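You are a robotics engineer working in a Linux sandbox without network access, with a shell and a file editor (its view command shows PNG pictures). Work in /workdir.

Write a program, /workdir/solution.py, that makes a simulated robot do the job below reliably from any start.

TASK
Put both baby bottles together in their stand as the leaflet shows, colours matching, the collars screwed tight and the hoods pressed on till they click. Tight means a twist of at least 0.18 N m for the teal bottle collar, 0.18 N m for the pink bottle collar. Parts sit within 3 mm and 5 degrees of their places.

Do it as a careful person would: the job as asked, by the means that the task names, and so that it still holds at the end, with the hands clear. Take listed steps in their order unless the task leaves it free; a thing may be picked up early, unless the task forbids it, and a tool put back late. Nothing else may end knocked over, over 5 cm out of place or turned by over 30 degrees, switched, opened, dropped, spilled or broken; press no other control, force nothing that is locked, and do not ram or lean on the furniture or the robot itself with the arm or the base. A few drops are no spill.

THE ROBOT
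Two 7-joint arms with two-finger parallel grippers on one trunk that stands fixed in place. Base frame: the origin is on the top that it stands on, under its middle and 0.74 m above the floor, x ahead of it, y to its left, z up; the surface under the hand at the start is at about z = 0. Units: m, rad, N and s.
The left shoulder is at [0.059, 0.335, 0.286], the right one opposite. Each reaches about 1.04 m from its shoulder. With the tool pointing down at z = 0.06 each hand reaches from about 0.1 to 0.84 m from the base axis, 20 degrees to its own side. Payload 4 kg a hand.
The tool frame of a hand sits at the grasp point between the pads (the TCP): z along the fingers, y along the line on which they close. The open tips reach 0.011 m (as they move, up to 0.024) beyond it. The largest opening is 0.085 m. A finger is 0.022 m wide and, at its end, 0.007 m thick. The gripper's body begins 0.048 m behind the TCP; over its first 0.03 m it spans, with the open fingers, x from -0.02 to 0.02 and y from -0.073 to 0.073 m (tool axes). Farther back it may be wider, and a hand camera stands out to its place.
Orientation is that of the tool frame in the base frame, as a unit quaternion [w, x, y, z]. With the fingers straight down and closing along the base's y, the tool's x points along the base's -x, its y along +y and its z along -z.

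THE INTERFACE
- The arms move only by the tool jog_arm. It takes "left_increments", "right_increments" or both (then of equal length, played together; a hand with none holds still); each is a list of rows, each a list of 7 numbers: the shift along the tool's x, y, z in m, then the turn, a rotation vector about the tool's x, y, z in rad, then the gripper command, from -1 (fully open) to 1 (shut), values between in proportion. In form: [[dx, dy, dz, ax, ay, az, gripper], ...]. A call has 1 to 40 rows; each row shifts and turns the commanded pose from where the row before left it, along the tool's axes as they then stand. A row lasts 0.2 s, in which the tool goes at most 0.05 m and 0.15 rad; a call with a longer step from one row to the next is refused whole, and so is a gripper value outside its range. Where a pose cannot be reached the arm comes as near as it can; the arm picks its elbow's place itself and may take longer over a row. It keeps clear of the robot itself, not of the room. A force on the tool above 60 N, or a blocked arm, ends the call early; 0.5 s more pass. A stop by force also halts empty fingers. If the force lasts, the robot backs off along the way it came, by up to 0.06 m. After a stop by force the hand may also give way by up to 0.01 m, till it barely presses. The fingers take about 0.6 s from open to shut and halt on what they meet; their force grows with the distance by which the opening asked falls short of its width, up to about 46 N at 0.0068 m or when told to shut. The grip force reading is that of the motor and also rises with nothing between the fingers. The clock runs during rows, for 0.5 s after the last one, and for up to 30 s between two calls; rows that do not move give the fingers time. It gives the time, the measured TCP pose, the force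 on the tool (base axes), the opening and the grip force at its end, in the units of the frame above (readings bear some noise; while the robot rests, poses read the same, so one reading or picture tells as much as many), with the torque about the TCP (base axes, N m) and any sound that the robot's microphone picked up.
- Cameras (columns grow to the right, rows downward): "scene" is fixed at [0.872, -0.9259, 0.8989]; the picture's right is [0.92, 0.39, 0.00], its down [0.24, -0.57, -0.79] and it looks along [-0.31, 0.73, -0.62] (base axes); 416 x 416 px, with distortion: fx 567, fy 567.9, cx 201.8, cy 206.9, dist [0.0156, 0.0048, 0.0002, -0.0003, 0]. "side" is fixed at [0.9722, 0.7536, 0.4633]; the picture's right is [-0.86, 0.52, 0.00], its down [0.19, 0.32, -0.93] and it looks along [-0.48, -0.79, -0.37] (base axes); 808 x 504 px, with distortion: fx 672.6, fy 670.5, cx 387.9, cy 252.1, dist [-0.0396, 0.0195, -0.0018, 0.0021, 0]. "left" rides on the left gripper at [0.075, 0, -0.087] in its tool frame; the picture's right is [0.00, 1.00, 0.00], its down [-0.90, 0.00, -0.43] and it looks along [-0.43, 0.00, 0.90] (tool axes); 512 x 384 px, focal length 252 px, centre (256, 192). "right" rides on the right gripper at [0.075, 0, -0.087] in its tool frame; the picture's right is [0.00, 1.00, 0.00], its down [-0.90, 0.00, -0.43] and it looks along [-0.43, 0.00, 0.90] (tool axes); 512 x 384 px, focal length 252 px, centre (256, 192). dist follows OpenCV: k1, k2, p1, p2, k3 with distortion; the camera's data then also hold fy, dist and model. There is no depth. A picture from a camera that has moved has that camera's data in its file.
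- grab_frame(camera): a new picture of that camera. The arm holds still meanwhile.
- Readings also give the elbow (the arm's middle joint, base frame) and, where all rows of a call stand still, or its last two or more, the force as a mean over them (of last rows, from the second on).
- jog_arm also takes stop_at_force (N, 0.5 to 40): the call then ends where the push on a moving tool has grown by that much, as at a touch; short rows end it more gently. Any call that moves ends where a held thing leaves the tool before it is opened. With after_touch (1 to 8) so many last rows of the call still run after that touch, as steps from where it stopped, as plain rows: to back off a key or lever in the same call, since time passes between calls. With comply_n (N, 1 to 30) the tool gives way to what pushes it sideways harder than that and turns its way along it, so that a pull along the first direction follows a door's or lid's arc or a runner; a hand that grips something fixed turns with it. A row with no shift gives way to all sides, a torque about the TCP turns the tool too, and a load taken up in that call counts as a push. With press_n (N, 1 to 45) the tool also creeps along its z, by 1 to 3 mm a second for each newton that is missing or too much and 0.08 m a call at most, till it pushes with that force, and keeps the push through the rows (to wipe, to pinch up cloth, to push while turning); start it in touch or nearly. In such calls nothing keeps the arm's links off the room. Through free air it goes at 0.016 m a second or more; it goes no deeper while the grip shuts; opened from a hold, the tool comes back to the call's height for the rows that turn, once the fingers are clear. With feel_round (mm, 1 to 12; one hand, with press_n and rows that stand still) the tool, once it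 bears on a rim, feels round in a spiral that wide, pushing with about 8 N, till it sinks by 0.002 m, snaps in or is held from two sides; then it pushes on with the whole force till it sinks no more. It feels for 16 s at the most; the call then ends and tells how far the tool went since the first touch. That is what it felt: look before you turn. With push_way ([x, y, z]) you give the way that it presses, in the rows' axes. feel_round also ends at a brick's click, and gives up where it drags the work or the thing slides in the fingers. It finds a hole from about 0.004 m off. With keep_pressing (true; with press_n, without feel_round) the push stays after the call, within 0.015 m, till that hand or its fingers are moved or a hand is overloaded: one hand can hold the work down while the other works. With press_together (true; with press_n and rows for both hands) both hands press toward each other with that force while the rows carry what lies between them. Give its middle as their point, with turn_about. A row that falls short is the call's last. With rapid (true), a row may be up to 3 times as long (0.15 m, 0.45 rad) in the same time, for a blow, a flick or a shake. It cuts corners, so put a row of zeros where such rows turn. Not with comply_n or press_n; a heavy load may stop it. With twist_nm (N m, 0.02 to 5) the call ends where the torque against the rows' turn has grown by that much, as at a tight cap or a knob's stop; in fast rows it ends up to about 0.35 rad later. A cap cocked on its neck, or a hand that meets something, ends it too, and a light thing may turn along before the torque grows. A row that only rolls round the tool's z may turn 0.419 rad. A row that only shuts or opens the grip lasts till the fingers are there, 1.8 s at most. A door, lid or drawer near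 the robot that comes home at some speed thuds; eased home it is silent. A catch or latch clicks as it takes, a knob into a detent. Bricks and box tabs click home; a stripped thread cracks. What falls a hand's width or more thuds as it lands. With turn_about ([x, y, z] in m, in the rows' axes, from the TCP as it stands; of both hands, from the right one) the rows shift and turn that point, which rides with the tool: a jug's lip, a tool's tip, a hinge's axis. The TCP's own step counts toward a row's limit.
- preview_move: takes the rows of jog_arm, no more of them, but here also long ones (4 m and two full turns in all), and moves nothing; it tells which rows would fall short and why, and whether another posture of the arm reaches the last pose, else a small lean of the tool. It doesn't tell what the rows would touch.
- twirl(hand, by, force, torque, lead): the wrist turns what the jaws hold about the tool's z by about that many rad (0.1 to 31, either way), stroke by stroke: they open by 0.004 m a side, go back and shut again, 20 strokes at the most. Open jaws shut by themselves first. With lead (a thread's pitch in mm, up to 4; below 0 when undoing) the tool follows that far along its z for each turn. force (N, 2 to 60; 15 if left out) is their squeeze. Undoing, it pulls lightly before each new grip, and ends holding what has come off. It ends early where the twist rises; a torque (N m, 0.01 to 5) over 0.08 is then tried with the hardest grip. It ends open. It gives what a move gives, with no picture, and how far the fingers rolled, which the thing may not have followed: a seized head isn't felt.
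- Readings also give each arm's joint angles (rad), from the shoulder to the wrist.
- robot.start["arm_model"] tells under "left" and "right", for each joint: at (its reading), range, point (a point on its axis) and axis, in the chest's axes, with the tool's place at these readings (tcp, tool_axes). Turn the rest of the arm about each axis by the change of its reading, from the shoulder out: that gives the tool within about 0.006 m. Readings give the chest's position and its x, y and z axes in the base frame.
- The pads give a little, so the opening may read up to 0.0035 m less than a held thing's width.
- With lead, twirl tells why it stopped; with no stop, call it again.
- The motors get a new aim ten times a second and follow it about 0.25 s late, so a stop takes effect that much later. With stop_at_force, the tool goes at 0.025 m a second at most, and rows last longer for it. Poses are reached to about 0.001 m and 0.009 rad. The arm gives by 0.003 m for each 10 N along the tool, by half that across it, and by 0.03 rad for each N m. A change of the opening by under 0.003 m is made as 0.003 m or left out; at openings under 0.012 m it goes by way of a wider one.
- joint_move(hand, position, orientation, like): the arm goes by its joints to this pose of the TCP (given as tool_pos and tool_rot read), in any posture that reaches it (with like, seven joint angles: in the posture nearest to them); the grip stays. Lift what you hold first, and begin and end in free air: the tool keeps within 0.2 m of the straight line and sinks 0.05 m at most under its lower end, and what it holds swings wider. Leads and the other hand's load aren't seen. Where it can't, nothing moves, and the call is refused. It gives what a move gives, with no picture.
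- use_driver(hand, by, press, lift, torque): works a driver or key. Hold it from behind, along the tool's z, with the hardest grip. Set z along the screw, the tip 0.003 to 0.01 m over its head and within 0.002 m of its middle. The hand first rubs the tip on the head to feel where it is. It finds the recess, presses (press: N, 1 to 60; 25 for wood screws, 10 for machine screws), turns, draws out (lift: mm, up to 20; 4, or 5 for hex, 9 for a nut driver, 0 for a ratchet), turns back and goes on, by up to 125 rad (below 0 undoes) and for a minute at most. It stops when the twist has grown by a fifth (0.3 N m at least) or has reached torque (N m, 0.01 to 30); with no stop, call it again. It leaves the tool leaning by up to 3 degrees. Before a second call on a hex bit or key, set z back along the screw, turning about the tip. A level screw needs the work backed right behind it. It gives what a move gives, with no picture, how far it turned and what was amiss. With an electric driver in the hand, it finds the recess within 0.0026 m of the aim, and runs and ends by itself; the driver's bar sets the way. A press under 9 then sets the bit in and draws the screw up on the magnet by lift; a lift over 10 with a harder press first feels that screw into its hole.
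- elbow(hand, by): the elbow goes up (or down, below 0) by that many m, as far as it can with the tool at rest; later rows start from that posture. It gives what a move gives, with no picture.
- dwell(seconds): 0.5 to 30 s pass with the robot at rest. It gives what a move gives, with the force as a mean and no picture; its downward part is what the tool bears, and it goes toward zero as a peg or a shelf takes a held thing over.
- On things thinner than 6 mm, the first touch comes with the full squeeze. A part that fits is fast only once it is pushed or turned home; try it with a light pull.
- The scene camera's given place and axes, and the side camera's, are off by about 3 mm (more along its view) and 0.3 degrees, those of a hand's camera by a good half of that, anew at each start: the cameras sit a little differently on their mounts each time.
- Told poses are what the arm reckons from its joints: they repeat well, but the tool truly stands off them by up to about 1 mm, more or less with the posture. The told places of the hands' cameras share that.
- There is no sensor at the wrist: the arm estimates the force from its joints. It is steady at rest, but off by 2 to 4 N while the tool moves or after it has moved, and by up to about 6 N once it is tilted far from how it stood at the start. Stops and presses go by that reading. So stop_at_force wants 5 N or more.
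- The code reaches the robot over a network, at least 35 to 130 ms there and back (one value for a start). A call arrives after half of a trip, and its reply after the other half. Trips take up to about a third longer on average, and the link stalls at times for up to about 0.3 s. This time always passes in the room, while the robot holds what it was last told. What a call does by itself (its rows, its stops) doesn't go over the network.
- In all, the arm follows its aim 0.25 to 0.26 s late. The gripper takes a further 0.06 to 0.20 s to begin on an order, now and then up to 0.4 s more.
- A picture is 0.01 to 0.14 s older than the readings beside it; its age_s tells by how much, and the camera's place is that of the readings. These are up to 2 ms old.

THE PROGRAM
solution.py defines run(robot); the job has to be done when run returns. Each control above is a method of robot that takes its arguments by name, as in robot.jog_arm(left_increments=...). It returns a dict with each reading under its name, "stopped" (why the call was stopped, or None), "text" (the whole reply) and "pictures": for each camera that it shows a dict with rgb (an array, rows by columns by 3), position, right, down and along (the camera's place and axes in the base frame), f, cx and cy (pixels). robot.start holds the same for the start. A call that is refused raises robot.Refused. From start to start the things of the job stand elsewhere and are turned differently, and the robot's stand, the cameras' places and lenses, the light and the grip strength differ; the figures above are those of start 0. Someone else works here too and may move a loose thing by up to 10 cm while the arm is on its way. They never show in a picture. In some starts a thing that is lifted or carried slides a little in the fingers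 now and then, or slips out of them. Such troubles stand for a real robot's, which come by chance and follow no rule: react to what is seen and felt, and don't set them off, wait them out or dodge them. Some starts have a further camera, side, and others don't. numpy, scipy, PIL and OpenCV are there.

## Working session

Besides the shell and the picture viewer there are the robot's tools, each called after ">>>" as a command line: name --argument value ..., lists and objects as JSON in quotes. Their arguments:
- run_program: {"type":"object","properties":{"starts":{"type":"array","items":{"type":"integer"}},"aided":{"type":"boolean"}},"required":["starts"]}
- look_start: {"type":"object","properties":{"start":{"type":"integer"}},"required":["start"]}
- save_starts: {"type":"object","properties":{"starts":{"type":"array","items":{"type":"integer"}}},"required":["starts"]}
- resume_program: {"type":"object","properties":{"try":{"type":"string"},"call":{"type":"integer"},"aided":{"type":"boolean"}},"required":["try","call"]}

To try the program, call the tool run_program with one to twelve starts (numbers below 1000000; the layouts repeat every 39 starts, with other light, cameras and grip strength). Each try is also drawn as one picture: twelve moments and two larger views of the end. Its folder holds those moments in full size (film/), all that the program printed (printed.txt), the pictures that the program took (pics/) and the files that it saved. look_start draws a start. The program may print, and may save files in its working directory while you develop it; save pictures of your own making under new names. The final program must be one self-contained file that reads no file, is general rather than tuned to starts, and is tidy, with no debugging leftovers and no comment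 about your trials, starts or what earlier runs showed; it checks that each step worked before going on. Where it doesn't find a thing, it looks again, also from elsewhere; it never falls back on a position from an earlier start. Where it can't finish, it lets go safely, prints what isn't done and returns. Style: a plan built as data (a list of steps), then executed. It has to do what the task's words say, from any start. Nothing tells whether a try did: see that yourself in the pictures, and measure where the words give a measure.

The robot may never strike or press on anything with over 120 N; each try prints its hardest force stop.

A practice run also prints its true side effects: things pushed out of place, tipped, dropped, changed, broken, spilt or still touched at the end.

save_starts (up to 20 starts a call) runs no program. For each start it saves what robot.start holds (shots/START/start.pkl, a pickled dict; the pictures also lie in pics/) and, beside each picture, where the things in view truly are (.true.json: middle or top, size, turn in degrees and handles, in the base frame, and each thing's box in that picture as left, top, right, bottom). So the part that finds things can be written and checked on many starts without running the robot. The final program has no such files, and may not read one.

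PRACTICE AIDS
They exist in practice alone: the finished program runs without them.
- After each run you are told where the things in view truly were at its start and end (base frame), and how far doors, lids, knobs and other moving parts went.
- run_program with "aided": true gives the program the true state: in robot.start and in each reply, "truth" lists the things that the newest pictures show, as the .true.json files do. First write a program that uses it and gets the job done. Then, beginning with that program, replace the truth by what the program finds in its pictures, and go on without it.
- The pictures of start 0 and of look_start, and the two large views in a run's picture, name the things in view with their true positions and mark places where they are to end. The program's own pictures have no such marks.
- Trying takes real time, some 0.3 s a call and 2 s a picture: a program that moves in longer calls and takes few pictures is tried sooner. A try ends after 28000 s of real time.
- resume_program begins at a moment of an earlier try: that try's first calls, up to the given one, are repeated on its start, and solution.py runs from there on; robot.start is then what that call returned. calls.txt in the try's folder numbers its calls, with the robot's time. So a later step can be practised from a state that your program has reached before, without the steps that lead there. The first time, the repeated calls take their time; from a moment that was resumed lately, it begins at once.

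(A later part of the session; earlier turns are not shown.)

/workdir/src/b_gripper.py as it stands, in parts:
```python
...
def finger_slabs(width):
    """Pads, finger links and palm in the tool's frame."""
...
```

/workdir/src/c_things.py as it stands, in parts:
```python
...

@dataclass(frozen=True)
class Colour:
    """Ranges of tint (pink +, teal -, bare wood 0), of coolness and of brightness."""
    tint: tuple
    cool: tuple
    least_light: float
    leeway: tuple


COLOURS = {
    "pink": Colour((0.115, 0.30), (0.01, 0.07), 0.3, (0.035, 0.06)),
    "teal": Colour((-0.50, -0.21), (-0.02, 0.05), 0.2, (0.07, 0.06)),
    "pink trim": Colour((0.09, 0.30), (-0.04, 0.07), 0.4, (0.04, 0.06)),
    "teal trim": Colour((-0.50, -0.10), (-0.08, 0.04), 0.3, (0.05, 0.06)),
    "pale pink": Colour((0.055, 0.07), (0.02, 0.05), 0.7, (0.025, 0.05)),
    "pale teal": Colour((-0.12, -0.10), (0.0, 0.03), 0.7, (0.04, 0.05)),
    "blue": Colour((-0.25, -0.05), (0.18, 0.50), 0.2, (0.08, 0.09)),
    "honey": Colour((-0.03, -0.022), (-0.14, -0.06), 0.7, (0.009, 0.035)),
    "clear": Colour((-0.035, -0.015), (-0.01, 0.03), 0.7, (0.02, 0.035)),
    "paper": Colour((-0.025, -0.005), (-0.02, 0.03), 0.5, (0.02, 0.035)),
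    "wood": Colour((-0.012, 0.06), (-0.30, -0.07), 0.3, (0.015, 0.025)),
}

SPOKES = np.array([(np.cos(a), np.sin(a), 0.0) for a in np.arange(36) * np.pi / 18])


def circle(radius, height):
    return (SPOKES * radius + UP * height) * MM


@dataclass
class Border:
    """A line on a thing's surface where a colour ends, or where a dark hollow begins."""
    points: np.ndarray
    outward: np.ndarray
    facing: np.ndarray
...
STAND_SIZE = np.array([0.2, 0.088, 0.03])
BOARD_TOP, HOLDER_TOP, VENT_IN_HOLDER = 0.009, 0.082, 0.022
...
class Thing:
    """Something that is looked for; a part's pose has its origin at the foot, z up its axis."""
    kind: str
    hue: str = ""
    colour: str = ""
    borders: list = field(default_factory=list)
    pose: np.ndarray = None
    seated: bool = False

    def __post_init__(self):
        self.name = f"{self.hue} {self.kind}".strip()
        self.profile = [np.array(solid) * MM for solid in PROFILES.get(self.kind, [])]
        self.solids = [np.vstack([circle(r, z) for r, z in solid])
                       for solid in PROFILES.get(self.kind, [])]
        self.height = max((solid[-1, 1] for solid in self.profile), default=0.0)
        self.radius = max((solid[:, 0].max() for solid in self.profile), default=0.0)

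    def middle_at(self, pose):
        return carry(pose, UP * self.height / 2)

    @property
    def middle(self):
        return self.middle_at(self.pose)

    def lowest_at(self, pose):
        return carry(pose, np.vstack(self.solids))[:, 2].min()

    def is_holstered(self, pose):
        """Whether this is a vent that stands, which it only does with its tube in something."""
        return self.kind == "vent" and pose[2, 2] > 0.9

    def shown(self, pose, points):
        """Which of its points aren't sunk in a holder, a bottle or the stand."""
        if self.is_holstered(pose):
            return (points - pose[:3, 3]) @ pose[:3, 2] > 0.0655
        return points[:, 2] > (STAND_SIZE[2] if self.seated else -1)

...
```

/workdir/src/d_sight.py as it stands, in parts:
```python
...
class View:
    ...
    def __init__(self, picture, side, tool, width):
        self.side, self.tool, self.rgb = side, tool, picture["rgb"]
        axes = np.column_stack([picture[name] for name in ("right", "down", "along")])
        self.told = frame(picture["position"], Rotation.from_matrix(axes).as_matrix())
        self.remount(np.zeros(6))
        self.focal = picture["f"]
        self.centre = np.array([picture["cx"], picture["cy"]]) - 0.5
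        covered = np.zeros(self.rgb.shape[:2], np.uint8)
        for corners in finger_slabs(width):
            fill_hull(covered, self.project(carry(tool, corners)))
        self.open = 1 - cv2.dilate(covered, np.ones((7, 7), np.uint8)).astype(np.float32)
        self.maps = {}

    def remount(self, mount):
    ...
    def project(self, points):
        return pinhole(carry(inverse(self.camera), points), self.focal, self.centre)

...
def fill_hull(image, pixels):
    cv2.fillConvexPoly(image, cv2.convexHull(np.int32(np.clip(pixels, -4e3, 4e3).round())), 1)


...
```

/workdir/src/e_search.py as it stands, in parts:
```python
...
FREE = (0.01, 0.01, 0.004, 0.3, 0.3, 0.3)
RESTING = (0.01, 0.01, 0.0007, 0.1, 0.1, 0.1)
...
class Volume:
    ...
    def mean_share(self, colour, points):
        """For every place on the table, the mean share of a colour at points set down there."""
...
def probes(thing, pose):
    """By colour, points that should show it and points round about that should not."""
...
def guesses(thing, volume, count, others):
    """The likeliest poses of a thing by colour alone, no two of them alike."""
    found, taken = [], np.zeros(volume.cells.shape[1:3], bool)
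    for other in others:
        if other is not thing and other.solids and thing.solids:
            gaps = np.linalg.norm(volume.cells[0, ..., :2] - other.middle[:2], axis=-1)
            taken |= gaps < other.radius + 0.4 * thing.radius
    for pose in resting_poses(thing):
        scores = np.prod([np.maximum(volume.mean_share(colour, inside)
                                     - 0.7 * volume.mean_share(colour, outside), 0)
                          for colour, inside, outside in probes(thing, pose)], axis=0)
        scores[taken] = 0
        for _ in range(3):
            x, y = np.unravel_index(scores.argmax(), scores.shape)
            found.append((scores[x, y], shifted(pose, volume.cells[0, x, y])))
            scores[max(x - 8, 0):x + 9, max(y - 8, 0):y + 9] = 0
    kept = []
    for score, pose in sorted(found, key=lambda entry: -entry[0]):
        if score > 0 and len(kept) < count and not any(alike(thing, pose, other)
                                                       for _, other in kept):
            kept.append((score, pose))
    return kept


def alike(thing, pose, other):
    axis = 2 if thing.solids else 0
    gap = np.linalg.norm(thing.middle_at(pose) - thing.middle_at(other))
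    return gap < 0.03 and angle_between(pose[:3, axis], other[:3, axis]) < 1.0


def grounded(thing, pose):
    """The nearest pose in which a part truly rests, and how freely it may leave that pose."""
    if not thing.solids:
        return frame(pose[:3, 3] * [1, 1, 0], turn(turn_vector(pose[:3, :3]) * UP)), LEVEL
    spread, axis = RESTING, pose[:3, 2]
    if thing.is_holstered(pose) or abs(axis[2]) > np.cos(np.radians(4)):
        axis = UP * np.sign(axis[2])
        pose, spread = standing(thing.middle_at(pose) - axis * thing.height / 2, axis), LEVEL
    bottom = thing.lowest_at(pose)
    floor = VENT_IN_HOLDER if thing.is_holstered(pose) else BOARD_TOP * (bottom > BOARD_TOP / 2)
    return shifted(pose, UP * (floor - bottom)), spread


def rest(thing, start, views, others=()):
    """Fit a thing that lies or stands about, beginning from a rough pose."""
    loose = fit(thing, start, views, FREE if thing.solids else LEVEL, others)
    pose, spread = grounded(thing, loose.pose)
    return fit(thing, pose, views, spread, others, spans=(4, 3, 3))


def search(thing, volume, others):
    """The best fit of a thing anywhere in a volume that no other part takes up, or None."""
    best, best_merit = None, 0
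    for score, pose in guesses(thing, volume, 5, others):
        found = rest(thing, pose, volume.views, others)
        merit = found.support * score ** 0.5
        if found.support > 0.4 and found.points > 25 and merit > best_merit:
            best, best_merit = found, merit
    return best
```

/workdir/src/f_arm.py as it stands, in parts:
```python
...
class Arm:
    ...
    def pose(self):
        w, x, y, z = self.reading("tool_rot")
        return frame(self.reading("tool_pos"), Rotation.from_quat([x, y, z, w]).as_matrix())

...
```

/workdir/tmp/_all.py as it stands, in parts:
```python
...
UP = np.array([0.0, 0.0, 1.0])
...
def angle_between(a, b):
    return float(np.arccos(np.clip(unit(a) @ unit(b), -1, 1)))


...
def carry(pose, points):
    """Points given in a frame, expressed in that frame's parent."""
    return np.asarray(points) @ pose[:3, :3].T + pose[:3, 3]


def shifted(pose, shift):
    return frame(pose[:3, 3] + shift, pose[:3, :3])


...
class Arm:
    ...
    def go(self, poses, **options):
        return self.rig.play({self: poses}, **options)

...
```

```bash
cd /workdir && python3 - <<'E'
p='src/c_things.py'; s=open(p).read()
s=s.replace('''    seated: bool = False
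''','''    state: str = "loose"
''')
s=s.replace('''    """Something that is looked for; a part's pose has its origin at the foot, z up its axis."""''','''    """Something that is looked for; a part's pose has its origin at the foot, z up its axis.

    Its state is one of loose, lost, held, seated and fastened.
    """''')
s=s.replace('''        return self.kind == "vent" and pose[2, 2] > 0.9''','''        return self.kind == "vent" and self.state != "held" and pose[2, 2] > 0.9''')
s=s.replace('''    def lowest_at(self, pose):''','''    @property
    def in_place(self):
        return self.state in ("seated", "fastened")

    def lowest_at(self, pose):''')
s=s.replace("(STAND_SIZE[2] if self.seated else -1)","(STAND_SIZE[2] if self.in_place else -1)")
s+='''

@dataclass(frozen=True)
class Grip:
    """A part's width, the opening asked, the least that shows a hold, and fingertip heights."""
    width: float
    asked: float
    least_width: float
    tips: tuple


@dataclass(frozen=True)
class Seat:
    """Heights of a part's foot: in place, clear over its stack, and highest to let it go."""
    home: float
    clear: float
    release: float


GRIPS = {
    "bottle": Grip(0.052, 0.0, 0.035, (0.052, 0.062, 0.040)),
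    "vent": Grip(0.0166, 0.012, 0.0138, (0.070,)),
    "nipple": Grip(0.031, 0.026, 0.0275, (0.005,)),
    "collar": Grip(0.055, 0.0, 0.040, (0.004, 0.007)),
    "hood": Grip(0.054, 0.046, 0.048, (0.017, 0.010)),
}
SEATS = {
    "bottle": Seat(0.007, 0.045, 0.012),
    "vent": Seat(0.039, 0.120, 0.047),
    "nipple": Seat(0.107, 0.135, 0.119),
    "collar": Seat(0.100, 0.162, 0.106),
    "hood": Seat(0.109, 0.162, 0.117),
}
TIGHT_COLLAR = 0.094
'''
open(p,'w').write(s)

p='src/d_sight.py'; s=open(p).read()
s=s.replace('''        covered = np.zeros(self.rgb.shape[:2], np.uint8)
        for corners in finger_slabs(width):
            fill_hull(covered, self.project(carry(tool, corners)))
        self.open = 1 - cv2.dilate(covered, np.ones((7, 7), np.uint8)).astype(np.float32)
        self.maps = {}
''','''        self.open, self.maps = np.ones(self.rgb.shape[:2], np.float32), {}
        self.hide(finger_slabs(width), tool)

    def hide(self, solids, pose):
        covered = np.zeros(self.open.shape, np.uint8)
        for corners in solids:
            fill_hull(covered, self.project(carry(pose, corners)))
        self.open *= 1 - cv2.dilate(covered, np.ones((7, 7), np.uint8))
''')
s=s.replace("self.side, self.tool, self.rgb = side, tool, picture[\"rgb\"]","self.side, self.rgb = side, picture[\"rgb\"]")
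open(p,'w').write(s)

p='src/e_search.py'; s=open(p).read()
s=s.replace('''        scores = np.prod([np.maximum(volume.mean_share(colour, inside)
                                     - 0.7 * volume.mean_share(colour, outside), 0)
                          for colour, inside, outside in probes(thing, pose)], axis=0)
''','''        scores = np.prod([np.maximum(volume.mean_share(colour, inside)
                                     - 0.7 * volume.mean_share(colour, outside), 0)
                          + 0.08 * (colour != thing.colour and bool(thing.solids))
                          for colour, inside, outside in probes(thing, pose)], axis=0)
''')
s=s.replace('''        if score > 0 and len(kept) < count and not any(alike(thing, pose, other)
                                                       for _, other in kept):
            kept.append((score, pose))
    return kept


def alike(thing, pose, other):
    axis = 2 if thing.solids else 0
    gap = np.linalg.norm(thing.middle_at(pose) - thing.middle_at(other))
    return gap < 0.03 and angle_between(pose[:3, axis], other[:3, axis]) < 1.0
''','''        near = [other for _, other in kept
                if np.linalg.norm(thing.middle_at(pose) - thing.middle_at(other)) < 0.04]
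        alike = any(angle_between(pose[:3, axis], other[:3, axis]) < 0.55 for other in near)
        if score > 0 and len(kept) < count and len(near) < 4 and not alike:
            kept.append((score, pose))
    return kept
''')
s=s.replace('''    kept = []
    for score''','''    kept, axis = [], 2 if thing.solids else 0
    for score''')
s=s.replace('''    spread, axis = RESTING, pose[:3, 2]
    if thing''','''    floors = np.array([VENT_IN_HOLDER] if thing.is_holstered(pose) else [0, BOARD_TOP])
    if thing.lowest_at(pose) > floors.max() + 0.01:
        return pose, FREE
    spread, axis = RESTING, pose[:3, 2]
    if thing''')
s=s.replace('''    bottom = thing.lowest_at(pose)
    floor = VENT_IN_HOLDER if thing.is_holstered(pose) else BOARD_TOP * (bottom > BOARD_TOP / 2)
    return shifted(pose, UP * (floor - bottom)), spread
''','''    return shifted(pose, UP * min(floors - thing.lowest_at(pose), key=abs)), spread
''')
s=s.replace('''    for score, pose in guesses(thing, volume, 5, others):
        found = rest(thing, pose, volume.views, others)
        merit = found.support * score ** 0.5
''','''    for score, pose in guesses(thing, volume, 12, others):
        if 0.8 * score ** 0.5 < best_merit:
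            break
        found = rest(thing, pose, volume.views, others)
        upright = not thing.solids or found.pose[2, 2] > 0.8
        merit = found.support * score ** 0.5 * (1.0 if upright else 0.85)
''')
open(p,'w').write(s)
E
timeout 560 python3 -m tmp.v11
```

```text
3 stand e [ 1.3 -0.7  0.5] tilt 0 0 sup 0.39
3 teal hood e [-2.8  3.6  6.9] tilt 12 17 sup 0.88
7 teal nipple e [ 1.2  3.  -5.7] tilt 10 0 sup 0.86
13 teal hood e [-0.8  0.7  7.1] tilt 19 0 sup 0.57
18 teal nipple e [ -0.7 -11.6   6.1] tilt 10 22 sup 0.71
29 teal nipple e [ 5.1 -0.8 -9. ] tilt 0 0 sup 0.56
32 teal nipple not found
35 teal nipple e [-0.7 -4.5  2.6] tilt 9 0 sup 0.73
36 teal nipple e [-0.1 -0.8 -0. ] tilt 0 0 sup 0.42
37 teal collar e [-1.3 -1.2 -9.2] tilt 0 0 sup 0.94
38 teal hood e [-0.7  5.   8.3] tilt 9 10 sup 0.85
leaflet  med [ 0.38 -0.09  0.02  0.02  0.85] p90 [1.1 1.4 0.5 0. ] minsup 0.71
stand    med [ 0.26 -0.08  0.14  0.04  0.73] p90 [1.2 1.2 0.4 0.1] minsup 0.39
collar   med [ 0.21  0.05 -0.52  0.01  0.94] p90 [1.4 1.5 0.8 1. ] minsup 0.52
hood     med [0.19 0.25 0.06 0.01 0.88] p90 [1.8 1.5 1.  2.5] minsup 0.57
bottle   med [ 0.05  0.17 -0.02  0.04  0.77] p90 [1.4 1.4 0.6 0.8] minsup 0.55
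vent     med [-0.05  0.14 -0.52  0.    0.98] p90 [1.4 1.4 0.6 0. ] minsup 0.86
nipple   med [ 0.11 -0.24  0.01  0.01  0.75] p90 [1.6 2.  1.6 4.6] minsup 0.42
6.1875927448272705
```

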